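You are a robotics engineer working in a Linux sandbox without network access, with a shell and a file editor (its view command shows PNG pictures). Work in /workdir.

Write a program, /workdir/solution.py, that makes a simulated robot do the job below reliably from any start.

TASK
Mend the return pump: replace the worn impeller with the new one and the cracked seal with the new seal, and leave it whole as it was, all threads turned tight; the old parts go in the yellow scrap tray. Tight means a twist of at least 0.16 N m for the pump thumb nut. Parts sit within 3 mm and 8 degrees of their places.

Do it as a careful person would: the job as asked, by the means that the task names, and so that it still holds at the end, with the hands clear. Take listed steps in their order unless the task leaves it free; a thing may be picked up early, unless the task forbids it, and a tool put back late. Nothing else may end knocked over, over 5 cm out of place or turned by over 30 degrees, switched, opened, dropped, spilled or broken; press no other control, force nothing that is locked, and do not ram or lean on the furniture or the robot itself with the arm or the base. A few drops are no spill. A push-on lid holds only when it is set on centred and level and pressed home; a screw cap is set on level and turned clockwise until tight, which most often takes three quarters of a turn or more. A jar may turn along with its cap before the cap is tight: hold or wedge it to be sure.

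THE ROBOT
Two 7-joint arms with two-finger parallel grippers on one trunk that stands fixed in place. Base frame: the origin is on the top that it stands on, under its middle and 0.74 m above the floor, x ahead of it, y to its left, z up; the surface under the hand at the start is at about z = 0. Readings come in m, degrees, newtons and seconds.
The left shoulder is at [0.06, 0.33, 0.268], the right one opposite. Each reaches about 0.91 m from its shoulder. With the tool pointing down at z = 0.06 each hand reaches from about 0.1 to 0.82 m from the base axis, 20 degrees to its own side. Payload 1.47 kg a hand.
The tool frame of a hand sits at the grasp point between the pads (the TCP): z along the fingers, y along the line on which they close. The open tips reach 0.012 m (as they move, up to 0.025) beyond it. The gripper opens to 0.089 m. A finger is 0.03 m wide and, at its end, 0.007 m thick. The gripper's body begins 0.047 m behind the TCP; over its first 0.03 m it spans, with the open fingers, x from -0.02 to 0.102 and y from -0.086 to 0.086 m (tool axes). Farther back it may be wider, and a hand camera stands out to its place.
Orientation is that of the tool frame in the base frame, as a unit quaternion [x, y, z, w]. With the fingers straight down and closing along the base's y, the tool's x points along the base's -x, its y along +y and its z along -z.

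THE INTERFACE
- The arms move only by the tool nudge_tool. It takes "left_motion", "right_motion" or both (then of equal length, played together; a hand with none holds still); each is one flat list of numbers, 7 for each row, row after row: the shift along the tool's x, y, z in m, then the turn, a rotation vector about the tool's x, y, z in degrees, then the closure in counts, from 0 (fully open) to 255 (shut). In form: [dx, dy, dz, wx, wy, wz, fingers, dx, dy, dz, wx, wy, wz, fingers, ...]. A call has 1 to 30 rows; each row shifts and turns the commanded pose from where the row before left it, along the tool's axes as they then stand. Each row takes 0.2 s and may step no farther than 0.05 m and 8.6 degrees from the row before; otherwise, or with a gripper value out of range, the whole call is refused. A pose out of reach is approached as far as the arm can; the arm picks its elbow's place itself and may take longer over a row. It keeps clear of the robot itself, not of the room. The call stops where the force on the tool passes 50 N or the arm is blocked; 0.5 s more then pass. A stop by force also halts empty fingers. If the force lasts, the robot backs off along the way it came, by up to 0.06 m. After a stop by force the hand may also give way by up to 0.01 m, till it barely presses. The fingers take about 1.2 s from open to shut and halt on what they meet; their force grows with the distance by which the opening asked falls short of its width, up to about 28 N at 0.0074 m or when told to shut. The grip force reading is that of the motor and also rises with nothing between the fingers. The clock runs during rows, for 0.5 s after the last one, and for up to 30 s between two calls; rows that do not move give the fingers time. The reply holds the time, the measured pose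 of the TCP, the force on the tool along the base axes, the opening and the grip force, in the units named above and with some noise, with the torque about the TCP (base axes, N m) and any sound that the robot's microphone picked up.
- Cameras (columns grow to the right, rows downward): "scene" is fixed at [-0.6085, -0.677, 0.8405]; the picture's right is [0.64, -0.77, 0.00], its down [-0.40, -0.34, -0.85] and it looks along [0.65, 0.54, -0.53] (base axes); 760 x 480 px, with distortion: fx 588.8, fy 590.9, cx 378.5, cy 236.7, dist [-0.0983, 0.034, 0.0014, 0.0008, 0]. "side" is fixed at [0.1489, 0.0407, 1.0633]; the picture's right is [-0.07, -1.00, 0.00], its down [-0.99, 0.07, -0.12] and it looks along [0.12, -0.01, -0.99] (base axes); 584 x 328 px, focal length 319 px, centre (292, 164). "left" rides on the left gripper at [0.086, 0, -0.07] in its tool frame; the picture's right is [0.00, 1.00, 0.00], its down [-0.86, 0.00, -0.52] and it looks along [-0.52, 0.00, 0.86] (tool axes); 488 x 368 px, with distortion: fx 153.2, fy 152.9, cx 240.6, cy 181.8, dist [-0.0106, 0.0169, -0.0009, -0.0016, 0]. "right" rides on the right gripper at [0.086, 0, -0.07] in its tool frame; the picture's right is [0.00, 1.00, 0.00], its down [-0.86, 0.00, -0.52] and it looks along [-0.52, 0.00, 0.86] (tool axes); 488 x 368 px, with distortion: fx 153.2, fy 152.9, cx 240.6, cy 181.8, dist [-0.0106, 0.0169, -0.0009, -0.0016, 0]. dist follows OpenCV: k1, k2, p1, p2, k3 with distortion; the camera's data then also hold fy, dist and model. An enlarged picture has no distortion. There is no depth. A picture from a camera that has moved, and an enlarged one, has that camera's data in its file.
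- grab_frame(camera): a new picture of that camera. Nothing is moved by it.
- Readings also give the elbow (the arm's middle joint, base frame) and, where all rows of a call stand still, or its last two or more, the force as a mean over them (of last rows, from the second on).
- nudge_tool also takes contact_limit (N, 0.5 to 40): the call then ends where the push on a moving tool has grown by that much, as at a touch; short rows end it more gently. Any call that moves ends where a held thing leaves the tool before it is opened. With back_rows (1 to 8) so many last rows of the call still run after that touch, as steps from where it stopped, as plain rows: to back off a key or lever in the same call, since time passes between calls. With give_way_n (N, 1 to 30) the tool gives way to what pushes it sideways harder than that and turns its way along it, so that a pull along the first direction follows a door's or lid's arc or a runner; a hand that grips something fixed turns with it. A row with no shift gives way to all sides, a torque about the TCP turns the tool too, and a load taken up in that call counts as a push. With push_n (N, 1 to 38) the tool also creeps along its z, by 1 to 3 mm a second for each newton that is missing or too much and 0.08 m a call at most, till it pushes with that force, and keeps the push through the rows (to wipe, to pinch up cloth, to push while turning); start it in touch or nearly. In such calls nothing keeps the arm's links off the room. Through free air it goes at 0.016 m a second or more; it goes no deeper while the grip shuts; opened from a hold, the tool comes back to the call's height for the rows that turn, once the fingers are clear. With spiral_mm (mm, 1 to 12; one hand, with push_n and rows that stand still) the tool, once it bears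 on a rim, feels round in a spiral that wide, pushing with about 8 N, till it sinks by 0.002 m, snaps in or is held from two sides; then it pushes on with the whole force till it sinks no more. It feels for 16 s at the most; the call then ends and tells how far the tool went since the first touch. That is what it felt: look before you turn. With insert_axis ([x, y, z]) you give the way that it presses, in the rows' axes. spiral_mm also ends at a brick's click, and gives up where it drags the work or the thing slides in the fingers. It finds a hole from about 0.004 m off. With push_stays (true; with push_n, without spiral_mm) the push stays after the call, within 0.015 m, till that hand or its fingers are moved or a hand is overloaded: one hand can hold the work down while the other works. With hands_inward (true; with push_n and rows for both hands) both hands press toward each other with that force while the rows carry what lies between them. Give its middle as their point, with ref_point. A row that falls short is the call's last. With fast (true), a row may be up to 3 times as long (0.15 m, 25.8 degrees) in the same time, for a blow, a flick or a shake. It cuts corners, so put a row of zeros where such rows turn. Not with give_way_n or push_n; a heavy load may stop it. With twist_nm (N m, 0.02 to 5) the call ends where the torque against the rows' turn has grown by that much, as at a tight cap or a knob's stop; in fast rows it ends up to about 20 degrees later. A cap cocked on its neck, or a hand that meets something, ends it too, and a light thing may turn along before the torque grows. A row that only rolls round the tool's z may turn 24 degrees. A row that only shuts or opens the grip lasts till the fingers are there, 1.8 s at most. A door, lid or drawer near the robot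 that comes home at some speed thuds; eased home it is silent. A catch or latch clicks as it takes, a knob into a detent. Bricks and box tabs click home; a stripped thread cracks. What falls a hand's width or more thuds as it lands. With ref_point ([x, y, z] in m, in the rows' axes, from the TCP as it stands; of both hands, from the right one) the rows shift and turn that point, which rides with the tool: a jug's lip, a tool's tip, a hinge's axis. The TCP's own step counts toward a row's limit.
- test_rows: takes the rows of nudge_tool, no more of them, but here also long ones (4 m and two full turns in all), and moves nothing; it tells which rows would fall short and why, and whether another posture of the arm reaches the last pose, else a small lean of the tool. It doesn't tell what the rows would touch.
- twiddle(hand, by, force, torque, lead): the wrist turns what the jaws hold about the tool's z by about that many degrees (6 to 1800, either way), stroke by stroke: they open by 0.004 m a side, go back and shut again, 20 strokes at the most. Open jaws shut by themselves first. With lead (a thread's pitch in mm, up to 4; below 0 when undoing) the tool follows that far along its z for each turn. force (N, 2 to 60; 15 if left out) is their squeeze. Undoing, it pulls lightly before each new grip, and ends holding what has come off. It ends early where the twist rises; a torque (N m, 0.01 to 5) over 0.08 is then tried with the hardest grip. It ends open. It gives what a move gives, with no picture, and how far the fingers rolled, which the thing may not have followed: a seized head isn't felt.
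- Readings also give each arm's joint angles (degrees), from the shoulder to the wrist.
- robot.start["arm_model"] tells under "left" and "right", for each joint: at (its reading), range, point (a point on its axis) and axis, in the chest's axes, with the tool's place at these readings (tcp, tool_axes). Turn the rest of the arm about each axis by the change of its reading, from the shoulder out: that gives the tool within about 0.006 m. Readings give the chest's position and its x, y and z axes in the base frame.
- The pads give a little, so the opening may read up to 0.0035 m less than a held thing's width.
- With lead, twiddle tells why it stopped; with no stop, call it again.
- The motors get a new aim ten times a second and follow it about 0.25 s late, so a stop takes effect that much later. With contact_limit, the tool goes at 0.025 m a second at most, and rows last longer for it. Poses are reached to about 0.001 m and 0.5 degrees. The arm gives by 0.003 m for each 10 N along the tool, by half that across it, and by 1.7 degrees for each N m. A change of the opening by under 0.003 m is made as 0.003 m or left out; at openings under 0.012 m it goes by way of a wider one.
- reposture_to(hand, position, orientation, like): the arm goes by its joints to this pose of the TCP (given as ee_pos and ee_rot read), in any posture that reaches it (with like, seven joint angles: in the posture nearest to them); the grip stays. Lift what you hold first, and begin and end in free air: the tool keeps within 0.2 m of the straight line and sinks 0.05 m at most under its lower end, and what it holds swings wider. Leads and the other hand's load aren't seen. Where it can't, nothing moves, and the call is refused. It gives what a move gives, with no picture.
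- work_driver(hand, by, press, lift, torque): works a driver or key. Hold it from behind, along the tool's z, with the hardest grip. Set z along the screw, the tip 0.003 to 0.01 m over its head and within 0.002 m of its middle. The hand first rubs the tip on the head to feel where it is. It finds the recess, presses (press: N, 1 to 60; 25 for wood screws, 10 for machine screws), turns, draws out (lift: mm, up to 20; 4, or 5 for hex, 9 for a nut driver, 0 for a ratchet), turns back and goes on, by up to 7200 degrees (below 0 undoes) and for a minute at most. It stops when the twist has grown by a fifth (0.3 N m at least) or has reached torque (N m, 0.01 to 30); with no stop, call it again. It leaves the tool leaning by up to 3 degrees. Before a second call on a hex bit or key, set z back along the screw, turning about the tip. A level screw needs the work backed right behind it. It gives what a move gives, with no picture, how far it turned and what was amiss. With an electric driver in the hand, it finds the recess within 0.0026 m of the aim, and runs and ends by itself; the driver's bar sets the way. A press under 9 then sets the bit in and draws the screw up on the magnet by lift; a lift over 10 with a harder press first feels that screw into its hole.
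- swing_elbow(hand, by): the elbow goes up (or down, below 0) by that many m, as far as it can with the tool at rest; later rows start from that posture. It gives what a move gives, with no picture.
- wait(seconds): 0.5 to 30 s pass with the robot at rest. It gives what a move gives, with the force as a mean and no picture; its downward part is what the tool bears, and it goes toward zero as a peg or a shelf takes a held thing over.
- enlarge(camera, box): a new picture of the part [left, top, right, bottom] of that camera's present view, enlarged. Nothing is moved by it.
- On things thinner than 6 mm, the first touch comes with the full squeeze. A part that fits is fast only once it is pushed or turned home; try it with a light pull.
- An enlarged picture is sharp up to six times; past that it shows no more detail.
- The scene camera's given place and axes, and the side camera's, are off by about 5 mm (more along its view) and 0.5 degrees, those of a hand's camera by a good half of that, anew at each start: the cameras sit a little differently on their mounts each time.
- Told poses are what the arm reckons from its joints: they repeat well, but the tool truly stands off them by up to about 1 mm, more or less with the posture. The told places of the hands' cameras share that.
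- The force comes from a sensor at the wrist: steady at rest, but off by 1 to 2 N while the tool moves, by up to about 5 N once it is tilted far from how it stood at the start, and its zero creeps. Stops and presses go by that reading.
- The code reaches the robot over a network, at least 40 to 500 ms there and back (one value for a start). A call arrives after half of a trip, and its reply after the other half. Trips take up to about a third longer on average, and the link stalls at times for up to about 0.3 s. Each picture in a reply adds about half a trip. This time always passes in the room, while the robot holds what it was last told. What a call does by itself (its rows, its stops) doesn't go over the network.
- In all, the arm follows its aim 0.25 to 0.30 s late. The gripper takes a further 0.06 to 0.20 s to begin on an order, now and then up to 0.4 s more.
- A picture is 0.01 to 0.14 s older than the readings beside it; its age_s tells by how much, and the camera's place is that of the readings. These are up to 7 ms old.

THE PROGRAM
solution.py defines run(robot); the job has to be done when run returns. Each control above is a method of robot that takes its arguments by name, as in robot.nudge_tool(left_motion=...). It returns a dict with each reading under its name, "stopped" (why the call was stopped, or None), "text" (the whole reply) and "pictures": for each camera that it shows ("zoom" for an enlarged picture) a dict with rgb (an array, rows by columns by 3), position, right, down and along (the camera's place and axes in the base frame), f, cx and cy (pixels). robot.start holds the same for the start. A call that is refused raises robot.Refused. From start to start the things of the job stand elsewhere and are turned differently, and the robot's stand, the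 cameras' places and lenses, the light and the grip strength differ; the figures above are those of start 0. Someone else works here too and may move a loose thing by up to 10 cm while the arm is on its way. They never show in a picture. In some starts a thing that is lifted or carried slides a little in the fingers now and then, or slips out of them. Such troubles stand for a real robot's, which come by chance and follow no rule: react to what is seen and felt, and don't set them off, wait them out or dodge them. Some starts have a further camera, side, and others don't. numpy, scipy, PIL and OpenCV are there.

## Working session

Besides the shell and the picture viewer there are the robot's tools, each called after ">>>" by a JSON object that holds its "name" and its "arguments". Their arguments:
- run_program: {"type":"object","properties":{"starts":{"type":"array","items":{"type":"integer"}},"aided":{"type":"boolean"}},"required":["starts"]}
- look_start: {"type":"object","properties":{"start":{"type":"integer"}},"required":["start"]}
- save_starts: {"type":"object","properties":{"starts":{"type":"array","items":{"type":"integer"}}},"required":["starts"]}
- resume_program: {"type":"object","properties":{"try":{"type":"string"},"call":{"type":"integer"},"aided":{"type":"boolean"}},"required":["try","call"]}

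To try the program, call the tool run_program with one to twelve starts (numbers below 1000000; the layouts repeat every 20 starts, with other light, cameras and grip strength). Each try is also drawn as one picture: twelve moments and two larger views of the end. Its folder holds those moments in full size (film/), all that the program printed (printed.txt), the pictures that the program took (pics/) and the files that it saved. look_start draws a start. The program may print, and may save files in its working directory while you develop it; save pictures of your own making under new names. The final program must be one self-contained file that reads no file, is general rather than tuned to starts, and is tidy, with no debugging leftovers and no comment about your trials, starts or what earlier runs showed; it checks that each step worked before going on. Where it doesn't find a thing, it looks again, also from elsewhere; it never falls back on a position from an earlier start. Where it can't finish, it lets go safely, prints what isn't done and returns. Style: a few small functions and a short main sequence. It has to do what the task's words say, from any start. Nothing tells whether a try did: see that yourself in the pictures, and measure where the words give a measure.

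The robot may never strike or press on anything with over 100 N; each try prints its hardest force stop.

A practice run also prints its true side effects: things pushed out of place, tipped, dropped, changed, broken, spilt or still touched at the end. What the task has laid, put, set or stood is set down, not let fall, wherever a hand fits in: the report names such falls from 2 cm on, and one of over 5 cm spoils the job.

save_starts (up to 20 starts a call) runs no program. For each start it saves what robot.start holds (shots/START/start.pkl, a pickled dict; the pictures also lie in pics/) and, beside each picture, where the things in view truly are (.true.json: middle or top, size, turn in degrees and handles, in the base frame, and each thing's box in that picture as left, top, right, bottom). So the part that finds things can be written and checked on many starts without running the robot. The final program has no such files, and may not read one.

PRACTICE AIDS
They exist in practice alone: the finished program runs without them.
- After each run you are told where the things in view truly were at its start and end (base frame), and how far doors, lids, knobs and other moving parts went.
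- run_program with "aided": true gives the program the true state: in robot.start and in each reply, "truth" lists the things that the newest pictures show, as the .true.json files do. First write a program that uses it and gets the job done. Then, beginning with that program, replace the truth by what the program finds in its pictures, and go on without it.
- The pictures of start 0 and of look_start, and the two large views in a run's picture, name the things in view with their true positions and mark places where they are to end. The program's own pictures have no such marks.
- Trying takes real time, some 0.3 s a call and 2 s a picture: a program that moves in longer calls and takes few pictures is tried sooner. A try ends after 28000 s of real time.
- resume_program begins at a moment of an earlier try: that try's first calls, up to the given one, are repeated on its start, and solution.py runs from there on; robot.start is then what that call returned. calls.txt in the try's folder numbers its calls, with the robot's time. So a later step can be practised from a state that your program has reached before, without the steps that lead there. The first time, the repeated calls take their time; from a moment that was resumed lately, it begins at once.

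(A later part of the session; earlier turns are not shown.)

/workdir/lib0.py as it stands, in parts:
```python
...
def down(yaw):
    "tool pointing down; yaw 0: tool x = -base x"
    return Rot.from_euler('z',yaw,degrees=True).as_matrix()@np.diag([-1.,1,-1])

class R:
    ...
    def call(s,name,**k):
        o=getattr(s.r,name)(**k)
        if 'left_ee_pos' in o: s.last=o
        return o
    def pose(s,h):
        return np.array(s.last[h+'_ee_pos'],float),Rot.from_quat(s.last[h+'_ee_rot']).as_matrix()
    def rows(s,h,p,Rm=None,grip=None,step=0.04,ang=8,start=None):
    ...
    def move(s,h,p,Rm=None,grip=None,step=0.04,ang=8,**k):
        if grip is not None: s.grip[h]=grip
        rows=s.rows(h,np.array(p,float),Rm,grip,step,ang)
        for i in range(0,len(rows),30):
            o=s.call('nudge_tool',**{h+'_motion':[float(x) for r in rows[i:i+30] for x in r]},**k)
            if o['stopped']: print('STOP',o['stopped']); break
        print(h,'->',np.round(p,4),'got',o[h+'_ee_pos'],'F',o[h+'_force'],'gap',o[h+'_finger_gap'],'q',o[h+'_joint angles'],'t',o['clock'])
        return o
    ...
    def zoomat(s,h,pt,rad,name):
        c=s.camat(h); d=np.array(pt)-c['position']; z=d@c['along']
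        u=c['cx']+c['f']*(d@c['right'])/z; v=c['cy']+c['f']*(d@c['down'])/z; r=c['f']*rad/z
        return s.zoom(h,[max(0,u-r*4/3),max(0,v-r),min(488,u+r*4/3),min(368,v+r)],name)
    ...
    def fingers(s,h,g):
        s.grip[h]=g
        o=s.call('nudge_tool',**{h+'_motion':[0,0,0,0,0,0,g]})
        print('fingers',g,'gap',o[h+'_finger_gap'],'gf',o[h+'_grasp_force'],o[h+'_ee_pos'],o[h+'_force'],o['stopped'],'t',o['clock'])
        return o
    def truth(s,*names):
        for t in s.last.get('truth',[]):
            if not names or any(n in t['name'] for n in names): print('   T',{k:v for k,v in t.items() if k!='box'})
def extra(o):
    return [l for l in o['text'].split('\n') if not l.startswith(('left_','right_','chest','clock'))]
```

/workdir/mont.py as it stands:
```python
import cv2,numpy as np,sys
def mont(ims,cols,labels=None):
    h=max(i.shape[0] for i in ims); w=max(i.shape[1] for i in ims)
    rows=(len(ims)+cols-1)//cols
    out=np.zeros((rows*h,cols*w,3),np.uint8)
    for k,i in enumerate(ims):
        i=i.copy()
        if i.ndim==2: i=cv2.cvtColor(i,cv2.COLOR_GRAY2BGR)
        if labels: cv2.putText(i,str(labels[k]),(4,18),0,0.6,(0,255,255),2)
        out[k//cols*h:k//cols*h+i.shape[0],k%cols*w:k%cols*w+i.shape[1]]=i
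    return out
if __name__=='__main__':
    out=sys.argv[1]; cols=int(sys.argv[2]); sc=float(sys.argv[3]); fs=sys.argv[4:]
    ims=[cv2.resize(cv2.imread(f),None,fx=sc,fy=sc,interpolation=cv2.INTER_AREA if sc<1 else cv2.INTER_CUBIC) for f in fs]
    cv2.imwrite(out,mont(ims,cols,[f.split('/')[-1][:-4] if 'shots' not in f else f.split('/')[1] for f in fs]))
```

```bash
cd /workdir; D=runs/003_start0; cat $D/printed.txt | cut -c1-220 | head -75; python3 mont.py v/a.png 4 1 $D/{g0,g100,g170,g255,nut0,nut1}.png
```

```text
left -> [0.35 0.35 0.35] got [0.3502, 0.3497, 0.3514] F [0.0, 0.0, 0.2] gap 0.0888 q [24.4, -38.9, -18.7, 128.2, -11.6, 89.2, -170.2] t 3.0
right -> [ 0.36 -0.18  0.2 ] got [0.3597, -0.1796, 0.2005] F [0.0, -0.4, -0.3] gap 0.0888 q [79.6, -36.9, -47.0, 143.9, -28.8, 66.3, -128.4] t 4.6
right -> [ 0.36 -0.18  0.05] got [0.3602, -0.1802, 0.0501] F [0.3, -0.2, 0.3] gap 0.0888 q [97.0, -12.5, -74.5, 155.4, -24.2, 30.3, -136.2] t 6.1
fingers 0 gap 0.0888 gf 0.0 [0.3609, -0.1793, 0.05] [0.1, -0.3, -0.3] None t 6.9
right -> [ 0.36  -0.18   0.032] got [0.3599, -0.1801, 0.0317] F [-0.4, -0.4, 0.0] gap 0.0888 q [114.4, -6.7, -90.9, 156.0, -15.9, 25.1, -142.1] t 7.9
STOP stopped in row 12 (right hand): the force on the tool changed by as much as was asked; the commanded pose now lies on the row's line, as far along as the tool got
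right -> [ 0.36 -0.18  0.  ] got [0.3597, -0.1804, 0.0123] F [0.1, -0.2, 0.4] gap 0.0888 q [136.1, -11.0, -115.2, 155.7, -27.5, 21.7, -133.4] t 10.8
["right joints allow a turn about the tool's z of: [320.0, -70.0]", "stopped in row 12 (right hand): the force on the tool changed by as much as was asked; the commanded pose now lies on the row's line, as far along as t
[0.3596, -0.1805, 0.0123] [0.5, -0.1, 0.7]
right -> [ 0.36 -0.18  0.05] got [0.3599, -0.1796, 0.0497] F [-0.2, -0.5, -0.4] gap 0.0888 q [96.1, -11.6, -73.2, 155.5, -22.7, 29.9, -137.1] t 12.9
fingers 60 gap 0.0681 gf 0.1 [0.3602, -0.1796, 0.0498] [0.1, -0.3, -0.5] None t 14.1
right -> [ 0.36  -0.18   0.032] got [0.3606, -0.1803, 0.0328] F [0.1, 0.0, -0.1] gap 0.0681 q [110.6, -4.2, -86.1, 156.3, -10.1, 24.4, -146.3] t 14.9
STOP stopped in row 9 (right hand): the force on the tool changed by as much as was asked; the commanded pose now lies on the row's line, as far along as the tool got
right -> [ 0.36 -0.18  0.  ] got [0.3608, -0.1777, 0.0213] F [-3.4, 1.5, 9.4] gap 0.06 q [132.5, -8.1, -109.6, 155.8, -20.1, 22.7, -139.1] t 17.3
["right joints allow a turn about the tool's z of: [320.0, -70.0]", "stopped in row 9 (right hand): the force on the tool changed by as much as was asked; the commanded pose now lies on the row's line, as far along as th
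[0.3601, -0.1796, 0.0195] [0.7, -0.6, 0.7]
right -> [ 0.36 -0.18  0.05] got [0.3593, -0.1807, 0.0501] F [-0.2, -0.6, 0.1] gap 0.0681 q [96.5, -12.7, -74.0, 155.6, -25.1, 30.4, -135.3] t 19.4
fingers 100 gap 0.054 gf 0.1 [0.3594, -0.1806, 0.0502] [0.0, -0.5, -0.3] None t 20.6
right -> [ 0.36  -0.18   0.032] got [0.3604, -0.1799, 0.0322] F [0.3, 0.0, -0.1] gap 0.054 q [113.4, -6.7, -89.9, 156.1, -16.4, 24.9, -141.6] t 21.5
STOP stopped in row 7 (right hand): the force on the tool changed by as much as was asked; the commanded pose now lies on the row's line, as far along as the tool got
right -> [ 0.36 -0.18  0.  ] got [0.3603, -0.1787, 0.0222] F [-1.0, -0.6, 2.2] gap 0.054 q [129.2, -8.3, -106.5, 155.9, -20.8, 23.1, -138.3] t 23.4
["right joints allow a turn about the tool's z of: [320.0, -70.0]", "stopped in row 7 (right hand): the force on the tool changed by as much as was asked; the commanded pose now lies on the row's line, as far along as th
[0.3604, -0.1804, 0.0223] [0.2, -0.4, 0.4]
right -> [ 0.36 -0.18  0.05] got [0.36, -0.1798, 0.0504] F [0.4, -0.8, 0.0] gap 0.054 q [95.8, -12.0, -73.1, 155.6, -23.6, 30.0, -136.4] t 25.4
fingers 140 gap 0.0399 gf 0.1 [0.36, -0.1797, 0.0504] [0.2, -0.7, -0.2] None t 26.6
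right -> [ 0.36  -0.18   0.032] got [0.3599, -0.18, 0.032] F [0.0, 0.2, -0.3] gap 0.0399 q [112.1, -5.3, -88.0, 156.4, -13.2, 24.3, -144.0] t 27.4
STOP stopped in row 6 (right hand): the force on the tool changed by as much as was asked; the commanded pose now lies on the row's line, as far along as the tool got
right -> [ 0.36 -0.18  0.  ] got [0.3598, -0.1799, 0.0242] F [-0.8, -0.6, 1.6] gap 0.0399 q [126.3, -7.4, -103.4, 156.2, -18.8, 23.1, -140.0] t 29.1
["right joints allow a turn about the tool's z of: [320.0, -70.0]", "stopped in row 6 (right hand): the force on the tool changed by as much as was asked; the commanded pose now lies on the row's line, as far along as th
[0.3598, -0.1799, 0.0242] [-0.3, -0.5, 1.2]
right -> [ 0.36 -0.18  0.05] got [0.3604, -0.18, 0.0499] F [0.2, -0.3, -0.1] gap 0.0399 q [96.6, -12.3, -74.3, 155.5, -23.2, 29.9, -137.1] t 31.1
fingers 170 gap 0.03 gf 0.0 [0.3603, -0.18, 0.0498] [0.0, -0.7, -0.3] None t 32.1
right -> [ 0.36  -0.18   0.032] got [0.3594, -0.1801, 0.032] F [0.1, -0.4, -0.5] gap 0.03 q [112.4, -6.5, -88.9, 156.4, -14.7, 24.6, -142.9] t 33.0
STOP stopped in row 6 (right hand): the force on the tool changed by as much as was asked; the commanded pose now lies on the row's line, as far along as the tool got
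right -> [ 0.36 -0.18  0.  ] got [0.3599, -0.1799, 0.0251] F [-0.9, -0.7, 1.7] gap 0.03 q [124.2, -8.0, -101.6, 156.1, -19.3, 23.5, -139.5] t 34.7
["right joints allow a turn about the tool's z of: [320.0, -70.0]", "stopped in row 6 (right hand): the force on the tool changed by as much as was asked; the commanded pose now lies on the row's line, as far along as th
[0.3599, -0.1799, 0.0251] [-0.8, -0.5, 1.4]
right -> [ 0.36 -0.18  0.05] got [0.3606, -0.1795, 0.0503] F [-0.3, -0.4, -0.2] gap 0.03 q [96.9, -12.1, -74.1, 155.3, -24.4, 30.3, -135.5] t 36.7
fingers 200 gap 0.0189 gf 0.2 [0.3605, -0.1797, 0.0503] [-0.1, -0.4, -0.1] None t 37.9
right -> [ 0.36  -0.18   0.032] got [0.3596, -0.1801, 0.0318] F [-0.1, -0.3, -0.2] gap 0.0189 q [113.3, -5.3, -89.3, 156.3, -12.7, 24.6, -144.5] t 38.8
STOP stopped in row 5 (right hand): the force on the tool changed by as much as was asked; the commanded pose now lies on the row's line, as far along as the tool got
right -> [ 0.36 -0.18  0.  ] got [0.3595, -0.18, 0.0253] F [0.0, -0.8, 1.1] gap 0.0189 q [124.6, -7.1, -101.5, 156.2, -17.5, 23.5, -140.9] t 40.4
["right joints allow a turn about the tool's z of: [320.0, -70.0]", "stopped in row 5 (right hand): the force on the tool changed by as much as was asked; the commanded pose now lies on the row's line, as far along as th
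[0.3595, -0.18, 0.0253] [0.0, -0.3, 0.8]
right -> [ 0.36 -0.18  0.05] got [0.3598, -0.1799, 0.0501] F [0.0, -0.7, -0.3] gap 0.0189 q [95.2, -12.2, -72.6, 155.9, -24.7, 29.5, -135.4] t 42.3
fingers 230 gap 0.0081 gf 0.1 [0.3597, -0.1806, 0.0509] [-0.3, -0.5, 0.0] None t 43.5
right -> [ 0.36  -0.18   0.032] got [0.3603, -0.1794, 0.032] F [-0.2, -0.4, 0.0] gap 0.0081 q [114.5, -5.0, -90.2, 156.2, -11.6, 24.5, -145.1] t 44.6
STOP stopped in row 5 (right hand): the force on the tool changed by as much as was asked; the commanded pose now lies on the row's line, as far along as the tool got
right -> [ 0.36 -0.18  0.  ] got [0.3601, -0.1799, 0.0252] F [-0.5, -0.3, 1.6] gap 0.0081 q [125.8, -7.2, -102.8, 156.0, -17.6, 23.5, -140.8] t 46.2
["right joints allow a turn about the tool's z of: [320.0, -70.0]", "stopped in row 5 (right hand): the force on the tool changed by as much as was asked; the commanded pose now lies on the row's line, as far along as th
[0.3601, -0.1799, 0.0252] [0.4, -0.3, 0.2]
right -> [ 0.36 -0.18  0.05] got [0.3597, -0.1798, 0.0503] F [-0.2, -0.8, -0.1] gap 0.0081 q [95.6, -12.0, -72.8, 155.6, -24.1, 30.1, -135.7] t 48.2
fingers 255 gap 0.0 gf 22.7 [0.3599, -0.1799, 0.0505] [0.0, -0.5, -0.2] None t 49.1
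right -> [ 0.36  -0.18   0.032] got [0.3605, -0.1797, 0.032] F [-0.1, -0.4, -0.4] gap 0.0 q [113.2, -4.4, -88.8, 156.3, -10.2, 24.2, -146.6] t 50.0
STOP stopped in row 6 (right hand): the force on the tool changed by as much as was asked; the commanded pose now lies on the row's line, as far along as the tool got
right -> [ 0.36 -0.18  0.  ] got [0.36, -0.1795, 0.0245] F [-0.1, -0.7, 0.8] gap 0.0 q [126.7, -7.2, -103.6, 156.2, -17.7, 23.1, -141.1] t 51.8
["right joints allow a turn about the tool's z of: [320.0, -70.0]", "stopped in row 6 (right hand): the force on the tool changed by as much as was asked; the commanded pose now lies on the row's line, as far along as th
[0.3599, -0.1794, 0.0245] [0.3, -0.6, 0.5]
right -> [ 0.36 -0.18  0.05] got [0.3597, -0.1799, 0.0498] F [-0.2, -0.9, -0.3] gap 0.0 q [95.6, -12.0, -73.0, 155.7, -23.4, 29.9, -136.5] t 53.8
fingers 140 gap 0.0399 gf 0.1 [0.3599, -0.1801, 0.0498] [-0.1, -0.5, -0.3] None t 55.1
right -> [ 0.36 -0.18  0.2 ] got [0.3595, -0.1798, 0.1992] F [0.2, -0.4, -0.8] gap 0.0399 q [78.1, -36.5, -46.1, 144.4, -28.0, 65.3, -129.2] t 56.5
right -> [ 0.21  -0.078  0.2  ] got [0.2098, -0.0775, 0.1998] F [-0.1, -0.7, -0.2] gap 0.0399 q [120.0, -54.8, -49.9, 148.7, -39.7, 78.1, -174.1] t 59.5
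right -> [ 0.21  -0.078  0.137] got [0.21, -0.0776, 0.1367] F [-0.2, -0.5, -0.2] gap 0.0399 q [124.7, -59.1, -62.2, 154.9, -52.5, 72.5, -168.5] t 60.5
right -> [ 0.21  -0.078  0.137] got [0.2106, -0.0784, 0.1383] F [-0.3, -0.6, -0.1] gap 0.0399 q [124.7, -58.9, -61.8, 154.8, -52.4, 72.8, -168.4] t 61.4
clock: 107.4
left_ee_pos: [0.3501, 0.3496, 0.3512]
left_ee_rot: [-0.001, 1.0, -0.001, -0.001]
left_force: [0.1, 0.2, 0.2]
left_mean force: [0.07, 0.14, 0.21]
left_moment: [-0.03, 0.01, -0.01]
left_finger_gap: 0.0888
left_grasp_force: 0.0
left_joint angles: [24.4, -38.9, -18.8, 128.2, -11.6, 89.2, -170.2]
left_elbow: [-0.0651, 0.405, 0.5269]
right_ee_pos: [0.2101, -0.0777, 0.1389]
```

View /workdir/v/a.png

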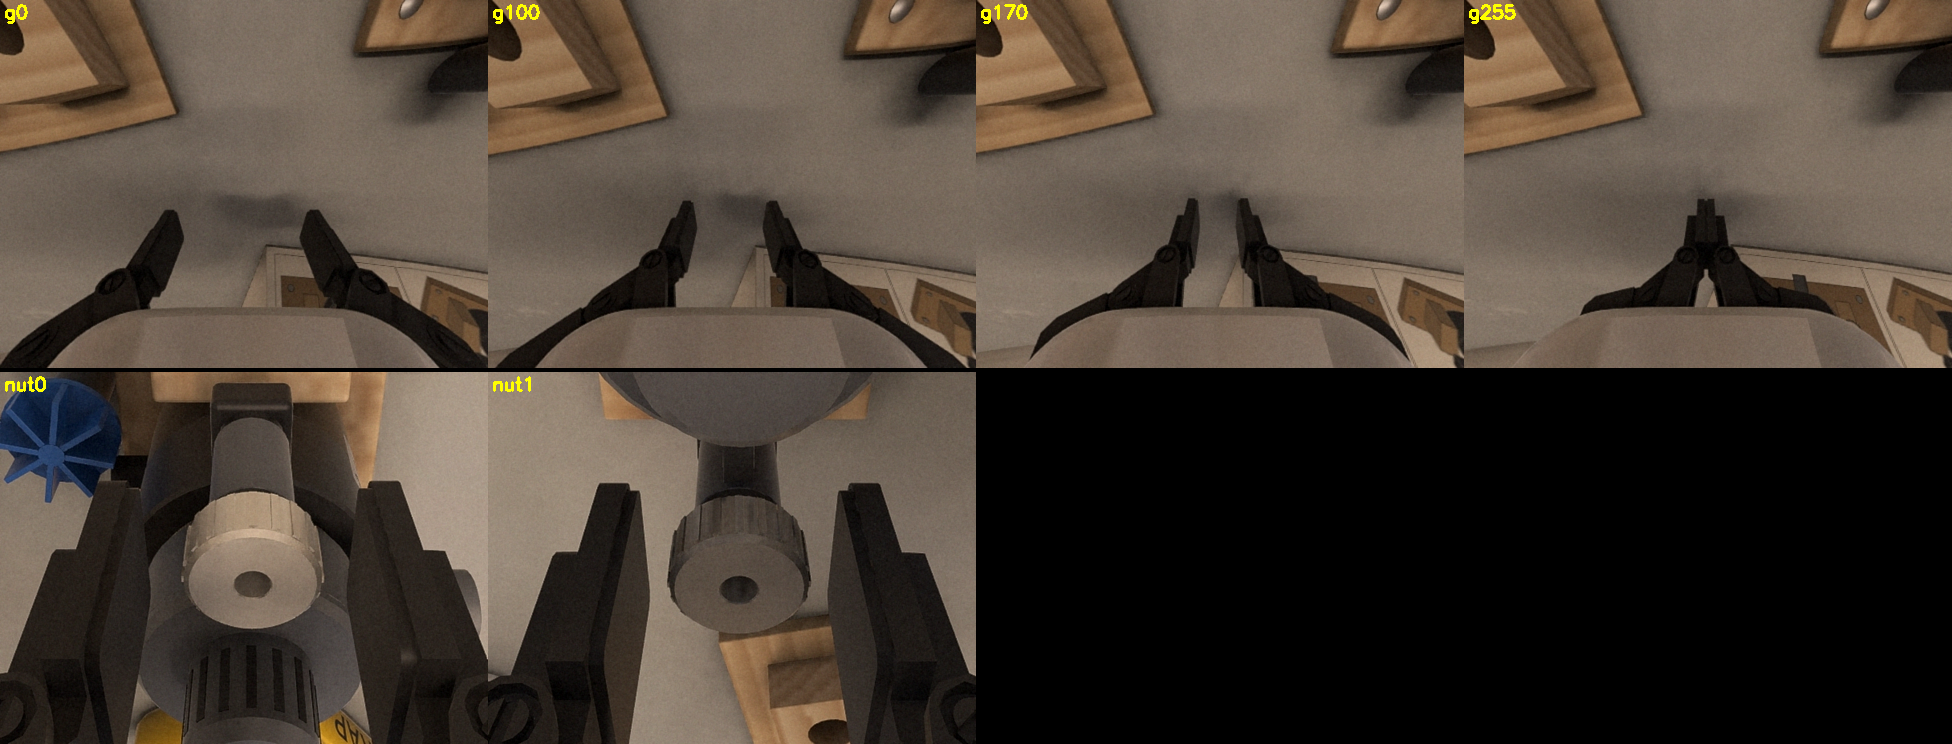

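View /workdir/runs/003_start0/film.png

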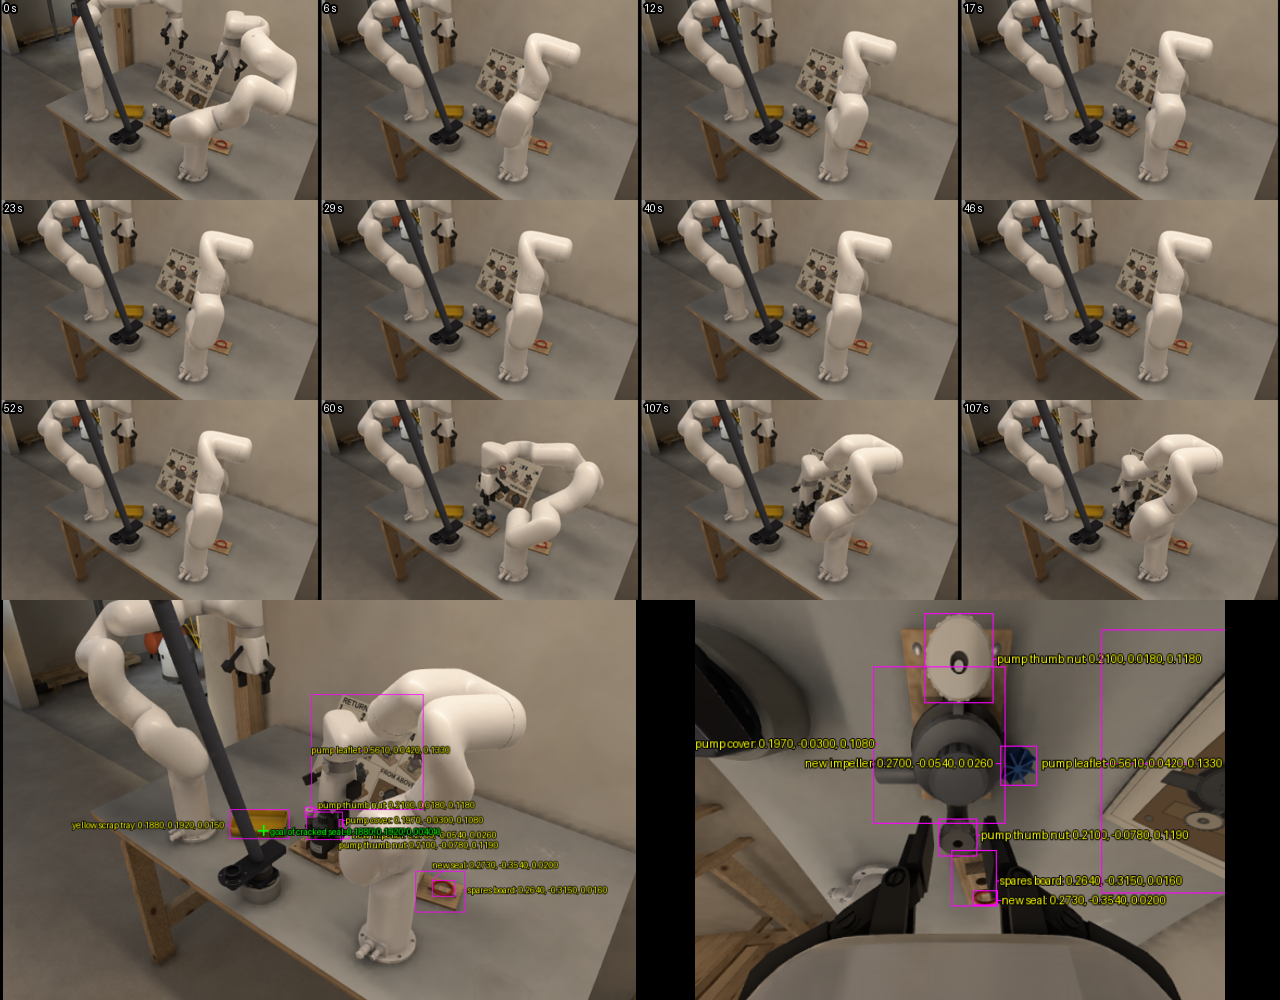

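```bash
cd /workdir; cat > body.py <<'E'
def run(robot):
    r=R(robot); h='right'
    r.move('left',[0.35,0.35,0.35],down(0))
    r.fingers(h,140)
    r.move(h,[0.21,-0.078,0.2],down(0))
    def raw(rows,**k):
        o=r.call('nudge_tool',right_motion=[float(x) for q in rows for x in q],**k)
        p,Rm=r.pose(h)
        print(rows[0],len(rows),o[h+'_ee_pos'],np.round(Rot.from_matrix(Rm@down(0).T).as_rotvec(degrees=True),2),o[h+'_force'],o['clock']); return o
    for i in range(4): raw([[0,0,0,0,0,0,140]])
    for i in range(2): raw([[0,0,0,0,0,0,140]]*4)
    for i in range(2):
        o=r.call('wait',seconds=1); print('wait',o[h+'_ee_pos'])
    for i in range(5): raw([[0,0.0003,0,0,0,0,140]])
    for i in range(5): raw([[0,0,0.001,0,0,0,140]])
    for i in range(6): raw([[0,0,0.01*(-1)**i,0,0,0,140]])
    for i in range(6): raw([[0,0,0.01*(-1)**i,0,0,0,140]]+[[0,0,0,0,0,0,140]]*3)
    for i in range(6): raw([[0.02*(-1)**i,0,0,0,0,0,140]])
    r.move(h,[0.21,-0.078,0.137],down(0))
    for i in range(6):
        o=r.call('twiddle',hand=h,by=-720,force=30,lead=-1); print(extra(o),o['stopped'],o['clock'],o[h+'_ee_pos'],o[h+'_ee_rot'],o[h+'_finger_gap']); r.truth('nut')
        r.zoomat(h,[0.21,-0.078,0.12],0.035,f'nut{i}')
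        if o[h+'_finger_gap']<0.028: break
    p,Rm=r.pose(h)
    r.move(h,p+[0,0,0.03])
    r.zoomat(h,[0.21,-0.078,0.13],0.035,f'nutoff'); r.truth('nut')
E
cat lib0.py body.py > solution.py
```

```text
(no output)
```

>>> {"name": "run_program", "arguments": {"starts": [0], "aided": true}}

```text
start 0: the program ran to its end; ended at 260 s after 50 calls; force stops 0; side effects: none; picture: runs/004_start0/film.png
truly, at the start (base frame, m): new seal middle [0.273, -0.354, 0.02], turned -78.0 degrees; new impeller middle [0.27, -0.054, 0.026], turned -58.0 degrees; pump cover middle [0.197, -0.03, 0.108], turned -90.0 degrees; pump thumb nut middle [0.21, 0.018, 0.118], turned -90.0 degrees; pump thumb nut middle [0.21, -0.078, 0.118], turned -90.0 degrees; svc scrap top [0.188, 0.192, 0.004], turned -54.0 degrees; pump leaflet middle [0.561, 0.042, 0.133], turned -99.0 degrees; spares board middle [0.264, -0.315, 0.016], turned -78.0 degrees
truly, at the end (base frame, m): new seal middle [0.273, -0.354, 0.02], turned -78.0 degrees; new impeller middle [0.27, -0.054, 0.026], turned -58.0 degrees; pump cover middle [0.197, -0.03, 0.108], turned -90.0 degrees; pump thumb nut middle [0.21, 0.018, 0.118], turned -90.0 degrees; pump thumb nut middle [0.21, -0.078, 0.124], turned 171.0 degrees; cracked seal middle [0.21, -0.03, 0.081], turned -90.0 degrees; svc scrap top [0.188, 0.192, 0.004], turned -54.0 degrees; spares board middle [0.264, -0.315, 0.016], turned -78.0 degrees; yellow scrap tray middle [0.188, 0.192, 0.015], turned -54.0 degrees; pump leaflet middle [0.561, 0.042, 0.133], turned -99.0 degrees
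1948] [ 0.11 -0.11  0.  ] [-0.1, -0.4, -0.2] 42.8
[-0.02, 0, 0, 0, 0, 0, 140] 1 [0.2096, -0.0769, 0.1946] [0.   0.11 0.  ] [0.0, -0.5, -0.2] 43.6
right -> [ 0.21  -0.078  0.137] got [0.2101, -0.0784, 0.1363] F [-1.6, -3.0, 0.7] gap 0.0396 q [82.2, -30.2, -23.8, 159.0, -15.3, 50.2, -108.8] t 44.6
['fingers rolled: -720.0', 'strokes: 6'] None 115.2 [0.2095, -0.0781, 0.1392] [-0.002, 1.0, 0.0, 0.003] 0.0375
   T {'name': 'pump thumb nut', 'centre': [0.21, 0.018, 0.118], 'size': [0.025, 0.024, 0.017], 'yaw': -90.0, 'tilt': 0, 'foot_top_z': [0.109, 0.126]}
   T {'name': 'pump thumb nut', 'centre': [0.21, -0.078, 0.12], 'size': [0.025, 0.024, 0.017], 'yaw': -89.0, 'tilt': 0, 'foot_top_z': [0.111, 0.128]}
['fingers rolled: -720.0', 'strokes: 5'] None 177.4 [0.2098, -0.0782, 0.1408] [-0.003, 1.0, 0.004, 0.009] 0.0375
   T {'name': 'pump thumb nut', 'centre': [0.21, 0.018, 0.118], 'size': [0.025, 0.024, 0.017], 'yaw': -90.0, 'tilt': 0, 'foot_top_z': [0.109, 0.126]}
   T {'name': 'pump thumb nut', 'centre': [0.21, -0.078, 0.122], 'size': [0.025, 0.024, 0.017], 'yaw': -90.0, 'tilt': 0, 'foot_top_z': [0.113, 0.13]}
['fingers rolled: -720.0', 'strokes: 5'] None 239.7 [0.2104, -0.0783, 0.1425] [-0.011, 1.0, 0.01, 0.012] 0.0375
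   T {'name': 'pump thumb nut', 'centre': [0.21, 0.018, 0.118], 'size': [0.025, 0.024, 0.017], 'yaw': -90.0, 'tilt': 0, 'foot_top_z': [0.109, 0.126]}
   T {'name': 'pump thumb nut', 'centre': [0.21, -0.078, 0.124], 'size': [0.025, 0.024, 0.017], 'yaw': -89.0, 'tilt': 0, 'foot_top_z': [0.115, 0.132]}
['fingers rolled: -260.0', 'strokes: 2', 'stopped: it has come off its thread and is still held'] it has come off its thread and is still held 258.7 [0.2098, -0.0781, 0.1488] [-0.651, 0.759, 0.0, 0.013] 0.0249
   T {'name': 'pump thumb nut', 'centre': [0.21, 0.018, 0.118], 'size': [0.025, 0.024, 0.017], 'yaw': -90.0, 'tilt': 0, 'foot_top_z': [0.109, 0.126]}
   T {'name': 'pump thumb nut', 'centre': [0.21, -0.078, 0.13], 'size': [0.025, 0.024, 0.017], 'yaw': 171.0, 'tilt': 3, 'foot_top_z': [0.12, 0.139]}
right -> [ 0.2098 -0.0781  0.1788] got [0.2096, -0.0784, 0.1782] F [0.2, -0.2, -0.5] gap 0.0396 q [111.6, -49.8, -47.0, 153.7, -37.9, 68.7, -169.4] t 260.2
   T {'name': 'pump thumb nut', 'centre': [0.21, 0.018, 0.118], 'size': [0.025, 0.024, 0.017], 'yaw': -90.0, 'tilt': 0, 'foot_top_z': [0.109, 0.126]}
   T {'name': 'pump thumb nut', 'centre': [0.21, -0.078, 0.124], 'size': [0.025, 0.024, 0.017], 'yaw': 171.0, 'tilt': 0, 'foot_top_z': [0.115, 0.132]}
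```

```bash
cd /workdir; D=$(ls -d runs/*|tail -1); cat $D/printed.txt | cut -c1-300; python3 mont.py v/a.png 4 1 $D/nut*.png
```

```text
left -> [0.35 0.35 0.35] got [0.3506, 0.35, 0.3512] F [0.0, 0.0, 0.1] gap 0.0888 q [24.4, -38.8, -18.8, 128.2, -11.6, 89.2, -170.3] t 3.0
fingers 140 gap 0.0399 gf 0.1 [0.3639, -0.2864, 0.3402] [0.1, 0.0, 0.1] None t 4.6
right -> [ 0.21  -0.078  0.2  ] got [0.2096, -0.0784, 0.2003] F [0.0, -0.6, -0.2] gap 0.0399 q [83.1, -36.9, -21.5, 152.0, -14.3, 63.6, -108.0] t 7.6
[0, 0, 0, 0, 0, 0, 140] 1 [0.2096, -0.0783, 0.2005] [0. 0. 0.] [0.0, -0.4, -0.2] 8.4
[0, 0, 0, 0, 0, 0, 140] 1 [0.2096, -0.0783, 0.2004] [0. 0. 0.] [0.0, -0.5, -0.3] 9.2
[0, 0, 0, 0, 0, 0, 140] 1 [0.2096, -0.0783, 0.2004] [0. 0. 0.] [0.0, -0.8, -0.4] 10.0
[0, 0, 0, 0, 0, 0, 140] 1 [0.2096, -0.0783, 0.2004] [0. 0. 0.] [0.0, -0.6, -0.4] 10.8
[0, 0, 0, 0, 0, 0, 140] 4 [0.2096, -0.0783, 0.2004] [0. 0. 0.] [0.0, -0.6, -0.3] 12.2
[0, 0, 0, 0, 0, 0, 140] 4 [0.2096, -0.0783, 0.2004] [0. 0. 0.] [0.1, -0.6, -0.2] 13.7
wait [0.2096, -0.0783, 0.2004]
wait [0.2096, -0.0784, 0.2004]
[0, 0.0003, 0, 0, 0, 0, 140] 1 [0.2096, -0.0784, 0.2003] [ 0.    0.   -0.11] [0.2, -0.4, -0.5] 18.3
[0, 0.0003, 0, 0, 0, 0, 140] 1 [0.2097, -0.0783, 0.2004] [0. 0. 0.] [0.3, -0.5, -0.4] 19.1
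[0, 0.0003, 0, 0, 0, 0, 140] 1 [0.2094, -0.077, 0.2003] [0. 0. 0.] [-0.1, -0.3, 0.1] 19.9
[0, 0.0003, 0, 0, 0, 0, 140] 1 [0.2098, -0.077, 0.2002] [0. 0. 0.] [0.1, -0.6, -0.1] 20.7
[0, 0.0003, 0, 0, 0, 0, 140] 1 [0.2098, -0.077, 0.2002] [0. 0. 0.] [0.1, -0.3, -0.1] 21.5
[0, 0, 0.001, 0, 0, 0, 140] 1 [0.2099, -0.0768, 0.1991] [ 0.    0.   -0.11] [0.0, -0.6, -0.4] 22.3
[0, 0, 0.001, 0, 0, 0, 140] 1 [0.2097, -0.0768, 0.198] [0. 0. 0.] [-0.3, -0.2, -0.1] 23.1
[0, 0, 0.001, 0, 0, 0, 140] 1 [0.2099, -0.0771, 0.1965] [0. 0. 0.] [0.1, -0.2, 0.0] 23.9
[0, 0, 0.001, 0, 0, 0, 140] 1 [0.2097, -0.0772, 0.1957] [0. 0. 0.] [0.3, -0.9, 0.1] 24.7
[0, 0, 0.001, 0, 0, 0, 140] 1 [0.2097, -0.0772, 0.1958] [0. 0. 0.] [0.4, -0.6, 0.0] 25.7
[0, 0, 0.01, 0, 0, 0, 140] 1 [0.2101, -0.0767, 0.1852] [ 0.    0.   -0.11] [0.1, -0.5, -0.1] 26.5
[0, 0, -0.01, 0, 0, 0, 140] 1 [0.21, -0.0768, 0.1952] [ 0.11 -0.11 -0.11] [0.2, -0.3, -0.2] 27.2
[0, 0, 0.01, 0, 0, 0, 140] 1 [0.2094, -0.0768, 0.1853] [ 0.11  0.   -0.11] [0.2, -0.3, 0.1] 28.1
[0, 0, -0.01, 0, 0, 0, 140] 1 [0.2094, -0.077, 0.1948] [ 0.11  0.   -0.11] [-0.1, -0.5, 0.1] 28.8
[0, 0, 0.01, 0, 0, 0, 140] 1 [0.2097, -0.0765, 0.1852] [ 0.    0.   -0.11] [0.1, -0.3, -0.1] 29.6
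[0, 0, -0.01, 0, 0, 0, 140] 1 [0.2092, -0.077, 0.1949] [ 0.11  0.   -0.11] [0.0, -0.6, -0.5] 30.4
[0, 0, 0.01, 0, 0, 0, 140] 4 [0.2095, -0.0765, 0.1849] [0. 0. 0.] [0.0, -0.2, -0.3] 31.8
[0, 0, -0.01, 0, 0, 0, 140] 4 [0.2094, -0.0769, 0.1947] [ 0.    0.   -0.11] [0.0, 0.0, -0.3] 33.2
[0, 0, 0.01, 0, 0, 0, 140] 4 [0.2094, -0.0763, 0.185] [0. 0. 0.] [0.1, -0.5, -0.3] 34.6
[0, 0, -0.01, 0, 0, 0, 140] 4 [0.2096, -0.0766, 0.1948] [ 0.    0.   -0.11] [-0.1, -0.5, -0.5] 36.0
[0, 0, 0.01, 0, 0, 0, 140] 4 [0.2097, -0.0766, 0.1852] [ 0.    0.   -0.11] [0.0, -0.6, -0.1] 37.4
[0, 0, -0.01, 0, 0, 0, 140] 4 [0.2094, -0.077, 0.1951] [ 0.    0.   -0.11] [0.2, -0.5, -0.5] 38.8
[0.02, 0, 0, 0, 0, 0, 140] 1 [0.1891, -0.0771, 0.1951] [ 0.   -0.11  0.  ] [0.2, -0.4, -0.4] 39.6
[-0.02, 0, 0, 0, 0, 0, 140] 1 [0.2097, -0.0766, 0.1954] [0. 0. 0.] [0.4, -0.2, 0.2] 40.4
[0.02, 0, 0, 0, 0, 0, 140] 1 [0.1897, -0.0768, 0.1948] [ 0.11 -0.11 -0.11] [-0.1, -0.6, -0.4] 41.2
[-0.02, 0, 0, 0, 0, 0, 140] 1 [0.2095, -0.0766, 0.1945] [0. 0. 0.] [-0.1, -0.4, -0.3] 42.0
[0.02, 0, 0, 0, 0, 0, 140] 1 [0.1894, -0.0769, 0.1948] [ 0.11 -0.11  0.  ] [-0.1, -0.4, -0.2] 42.8
[-0.02, 0, 0, 0, 0, 0, 140] 1 [0.2096, -0.0769, 0.1946] [0.   0.11 0.  ] [0.0, -0.5, -0.2] 43.6
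right -> [ 0.21  -0.078  0.137] got [0.2101, -0.0784, 0.1363] F [-1.6, -3.0, 0.7] gap 0.0396 q [82.2, -30.2, -23.8, 159.0, -15.3, 50.2, -108.8] t 44.6
['fingers rolled: -720.0', 'strokes: 6'] None 115.2 [0.2095, -0.0781, 0.1392] [-0.002, 1.0, 0.0, 0.003] 0.0375
   T {'name': 'pump thumb nut', 'centre': [0.21, 0.018, 0.118], 'size': [0.025, 0.024, 0.017], 'yaw': -90.0, 'tilt': 0, 'foot_top_z': [0.109, 0.126]}
   T {'name': 'pump thumb nut', 'centre': [0.21, -0.078, 0.12], 'size': [0.025, 0.024, 0.017], 'yaw': -89.0, 'tilt': 0, 'foot_top_z': [0.111, 0.128]}
['fingers rolled: -720.0', 'strokes: 5'] None 177.4 [0.2098, -0.0782, 0.1408] [-0.003, 1.0, 0.004, 0.009] 0.0375
   T {'name': 'pump thumb nut', 'centre': [0.21, 0.018, 0.118], 'size': [0.025, 0.024, 0.017], 'yaw': -90.0, 'tilt': 0, 'foot_top_z': [0.109, 0.126]}
   T {'name': 'pump thumb nut', 'centre': [0.21, -0.078, 0.122], 'size': [0.025, 0.024, 0.017], 'yaw': -90.0, 'tilt': 0, 'foot_top_z': [0.113, 0.13]}
['fingers rolled: -720.0', 'strokes: 5'] None 239.7 [0.2104, -0.0783, 0.1425] [-0.011, 1.0, 0.01, 0.012] 0.0375
   T {'name': 'pump thumb nut', 'centre': [0.21, 0.018, 0.118], 'size': [0.025, 0.024, 0.017], 'yaw': -90.0, 'tilt': 0, 'foot_top_z': [0.109, 0.126]}
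   T {'name': 'pump thumb nut', 'centre': [0.21, -0.078, 0.124], 'size': [0.025, 0.024, 0.017], 'yaw': -89.0, 'tilt': 0, 'foot_top_z': [0.115, 0.132]}
['fingers rolled: -260.0', 'strokes: 2', 'stopped: it has come off its thread and is still held'] it has come off its thread and is still held 258.7 [0.2098, -0.0781, 0.1488] [-0.651, 0.759, 0.0, 0.013] 0.0249
   T {'name': 'pump thumb nut', 'centre': [0.21, 0.018, 0.118], 'size': [0.025, 0.024, 0.017], 'yaw': -90.0, 'tilt': 0, 'foot_top_z': [0.109, 0.126]}
   T {'name': 'pump thumb nut', 'centre': [0.21, -0.078, 0.13], 'size': [0.025, 0.024, 0.017], 'yaw': 171.0, 'tilt': 3, 'foot_top_z': [0.12, 0.139]}
right -> [ 0.2098 -0.0781  0.1788] got [0.2096, -0.0784, 0.1782] F [0.2, -0.2, -0.5] gap 0.0396 q [111.6, -49.8, -47.0, 153.7, -37.9, 68.7, -169.4] t 260.2
   T {'name': 'pump thumb nut', 'centre': [0.21, 0.018, 0.118], 'size': [0.025, 0.024, 0.017], 'yaw': -90.0, 'tilt': 0, 'foot_top_z': [0.109, 0.126]}
   T {'name': 'pump thumb nut', 'centre': [0.21, -0.078, 0.124], 'size': [0.025, 0.024, 0.017], 'yaw': 171.0, 'tilt': 0, 'foot_top_z': [0.115, 0.132]}
```

View /workdir/v/a.png

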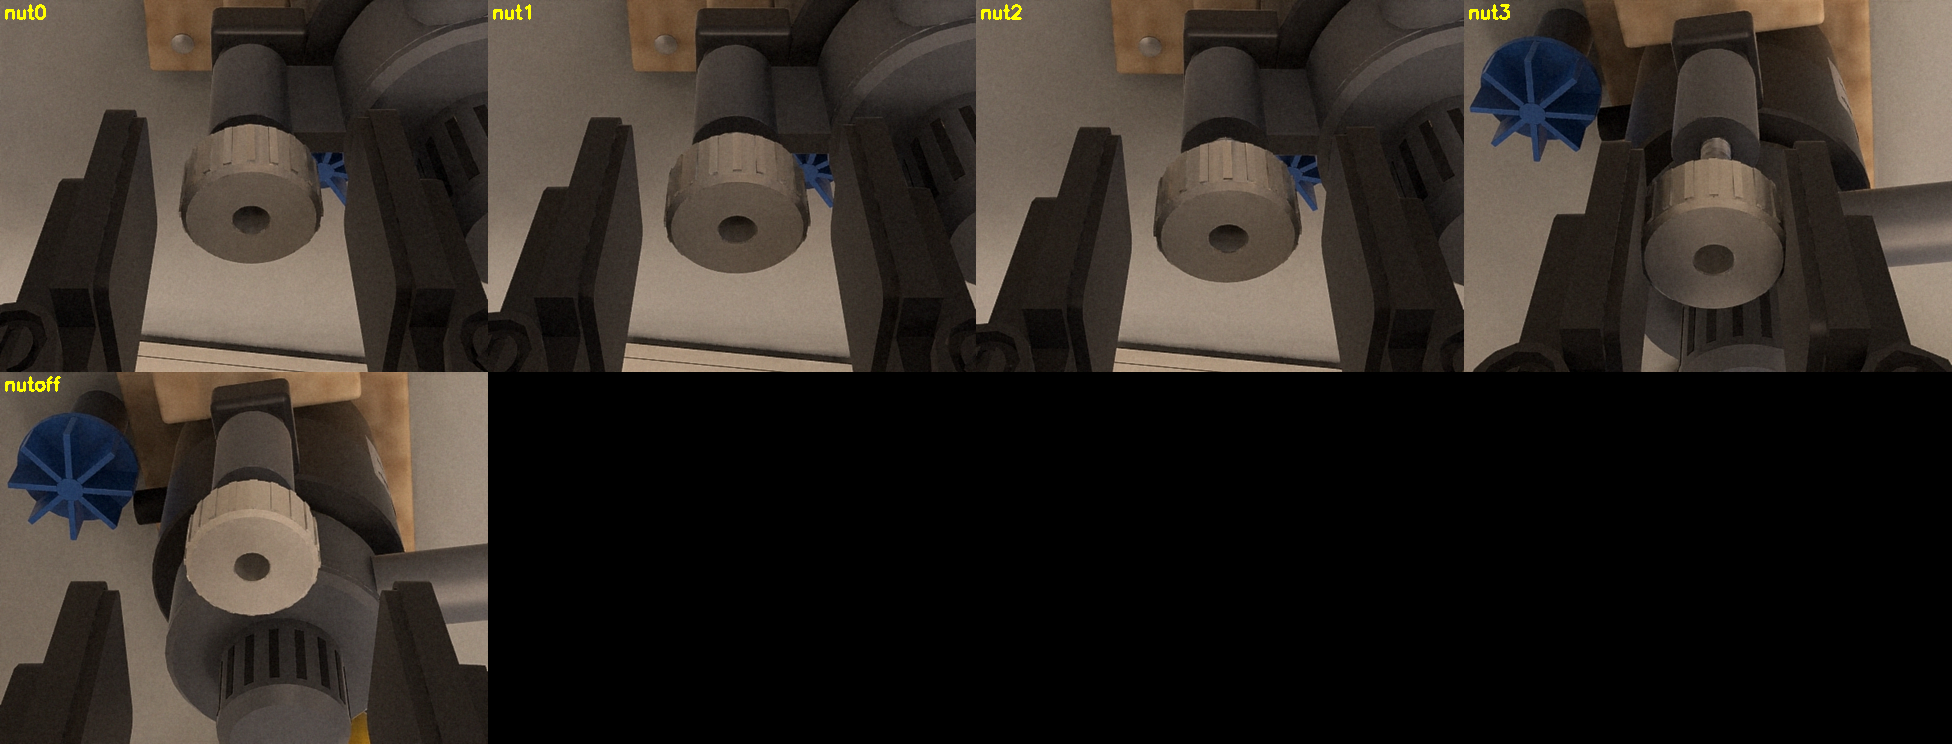

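```bash
cd /workdir; cat > lib0.py <<'E'
import numpy as np, cv2, pickle
from scipy.spatial.transform import Rotation as Rot

def down(yaw):
    "tool pointing down; yaw 0: tool x = -base x"
    return Rot.from_euler('z',yaw,degrees=True).as_matrix()@np.diag([-1.,1,-1])
def cnt(gap): return float(np.clip(255*(1-gap/0.0888),0,255))
def extra(o):
    return [l for l in o['text'].split('\n') if not l.startswith(('left_','right_','chest','clock'))]

class R:
    def __init__(s,robot):
        s.r=robot; s.last=robot.start; s.n=0
        s.grip={h:(255 if s.last[h+'_grasp_force']>3 else cnt(s.last[h+'_finger_gap'])) for h in('left','right')}
        s.cmd={h:s.pose(h) for h in('left','right')}
    def call(s,name,**k):
        o=getattr(s.r,name)(**k)
        if 'left_ee_pos' in o: s.last=o
        if name in('twiddle','reposture_to'): s.cmd[k['hand']]=s.pose(k['hand'])
        return o
    def pose(s,h):
        return np.array(s.last[h+'_ee_pos'],float),Rot.from_quat(s.last[h+'_ee_rot']).as_matrix()
    def yaw(s,h):
        Rm=s.cmd[h][1]; return np.degrees(np.arctan2(-Rm[1,0],-Rm[0,0]))
    def show(s,h,tag=''):
        o=s.last
        print(tag,h[0],o[h+'_ee_pos'],'yaw %.0f'%s.yaw(h),'F',o[h+'_force'],'M',o[h+'_moment'],'gap',o[h+'_finger_gap'],o[h+'_grasp_force'],'q',[round(x) for x in o[h+'_joint angles']],'t',o['clock'],extra(o) if o['stopped'] or len(extra(o))>1 else '')
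    def raw(s,h,rows,**k):
        p,Rm=s.cmd[h]
        for i in range(0,len(rows),30):
            o=s.call('nudge_tool',**{h+'_motion':[float(x) for r in rows[i:i+30] for x in r]},**k)
            for r in rows[i:i+30]:
                p=p+Rm@np.array(r[:3]); Rm=Rm@Rot.from_rotvec(r[3:6],degrees=True).as_matrix()
            if o['stopped']: break
        s.grip[h]=rows[-1][6]
        s.cmd[h]=s.pose(h) if o['stopped'] or 'push_n' in k or 'give_way_n' in k else (p,Rm)
        return o
    def rows(s,h,p,Rm=None,grip=None,step=0.04,ang=8):
        p0,R0=s.cmd[h]
        if Rm is None: Rm=R0
        if grip is None: grip=s.grip[h]
        rv=Rot.from_matrix(R0.T@Rm).as_rotvec()
        n=int(max(1,np.ceil(np.linalg.norm(p-p0)/step),np.ceil(np.degrees(np.linalg.norm(rv))/ang)))
        out=[];Rc=R0
        for i in range(n):
            d=Rc.T@(np.array(p)-p0)/n
            out.append([*d,*np.degrees(rv/n),grip]); Rc=Rc@Rot.from_rotvec(rv/n).as_matrix()
        return out
    def move(s,h,p,Rm=None,grip=None,step=0.04,ang=8,**k):
        o=s.raw(h,s.rows(h,np.array(p,float),Rm,grip,step,ang),**k)
        s.show(h,'move %s'%np.round(p,4))
        return o
    def by(s,h,d,**k): return s.move(h,s.cmd[h][0]+d,**k)
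    def roll(s,h,deg,dz=0,step=23,**k):
        n=int(np.ceil(abs(deg)/step))
        o=s.raw(h,[[0,0,dz/n,0,0,deg/n,s.grip[h]]]*n,**k); s.show(h,'roll %.0f'%deg); return o
    def fingers(s,h,gap):
        o=s.raw(h,[[0,0,0,0,0,0,cnt(gap)]]); s.show(h,'fingers %.4f'%gap); return o
    def save(s,pic,name):
        cv2.imwrite(name+'.png',pic['rgb'][...,::-1])
        pickle.dump({k:v for k,v in pic.items()},open(name+'.pkl','wb'))
    def zoom(s,cam,box,name):
        o=s.call('enlarge',camera=cam,box=[int(b) for b in box]); p=o['pictures']['zoom']; s.save(p,name); return p
    def grab(s,cam,name=None):
        o=s.call('grab_frame',camera=cam); p=o['pictures'][cam]
        if name: s.save(p,name)
        return p
    def camat(s,h):
        if h in('scene','side'): return s.r.start['pictures'][h]
        p,Rm=s.pose(h)
        return dict(position=p+Rm@[0.086,0,-0.07],right=Rm@[0,1,0],down=Rm@[-0.857,0,-0.515],along=Rm@[-0.515,0,0.857],f=153.2,cx=240.6,cy=181.8)
    def zoomat(s,h,pt,rad,name):
        c=s.camat(h); d=np.array(pt)-c['position']; z=d@c['along']
        u=c['cx']+c['f']*(d@c['right'])/z; v=c['cy']+c['f']*(d@c['down'])/z; r=c['f']*rad/z
        W,H={'scene':(760,480),'side':(584,328)}.get(h,(488,368))
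        return s.zoom(h,[max(0,u-r*4/3),max(0,v-r),min(W,u+r*4/3),min(H,v+r)],name)
    def lookpose(s,target,dist,yaw,tilt):
        "camera axis tilted from straight down by tilt"
        Rm=down(yaw)@Rot.from_euler('y',31-tilt,degrees=True).as_matrix()
        al=Rm@[-0.515,0,0.857]
        return np.array(target)-al*dist-Rm@[0.086,0,-0.07],Rm
    def truth(s,*names):
        for t in s.last.get('truth',[]):
            if not names or any(n in t['name'] for n in names): print('   T',*[v for k,v in t.items() if k!='box'])
E
cat > body.py <<'E'
def unscrew(r,h,x,y,tag):
    r.fingers(h,0.036)
    r.move(h,[x,y,0.18],down(45))
    r.move(h,[x,y,0.139])
    z=0.139
    for i in range(14):
        r.fingers(h,0.0)
        r.roll(h,-225,dz=-0.000625)
        o=r.by(h,[0,0,0.003]); r.truth('nut')
        f=r.call('wait',seconds=0.5)[h+'_mean force']; print('pull',f)
        if abs(f[2])<2.5:
            break
        r.by(h,[0,0,-0.003])
        r.fingers(h,0.033)
        r.roll(h,225)
    r.by(h,[0,0,0.03]); r.zoomat(h,r.cmd[h][0]-[0,0,0.02],0.03,tag); r.truth('nut')
def run(robot):
    r=R(robot); h='right'
    r.move('left',[0.35,0.35,0.35],down(0))
    r.move(h,[0.21,-0.078,0.25],down(0))
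    print(extra(r.last))
    r.fingers(h,0.036)
    r.move(h,[0.21,-0.078,0.18],down(-60)); print(extra(r.last))
    r.move(h,[0.21,-0.078,0.18],down(-140)); print(extra(r.last))
    r.move(h,[0.21,-0.078,0.139]); print(extra(r.last))
    for i in range(14):
        r.fingers(h,0.0)
        r.roll(h,-210,dz=-0.00058); print(extra(r.last))
        o=r.by(h,[0,0,0.003]); r.truth('nut')
        f=r.call('wait',seconds=0.5)[h+'_mean force']; print('pull',f)
        if abs(f[2])<2.5:
            break
        r.by(h,[0,0,-0.003])
        r.fingers(h,0.033)
        r.roll(h,210)
    r.by(h,[0,0,0.03]); r.zoomat(h,r.cmd[h][0]-[0,0,0.02],0.03,'nut'); r.truth('nut')
E
cat lib0.py body.py > solution.py
```

```text
(no output)
```

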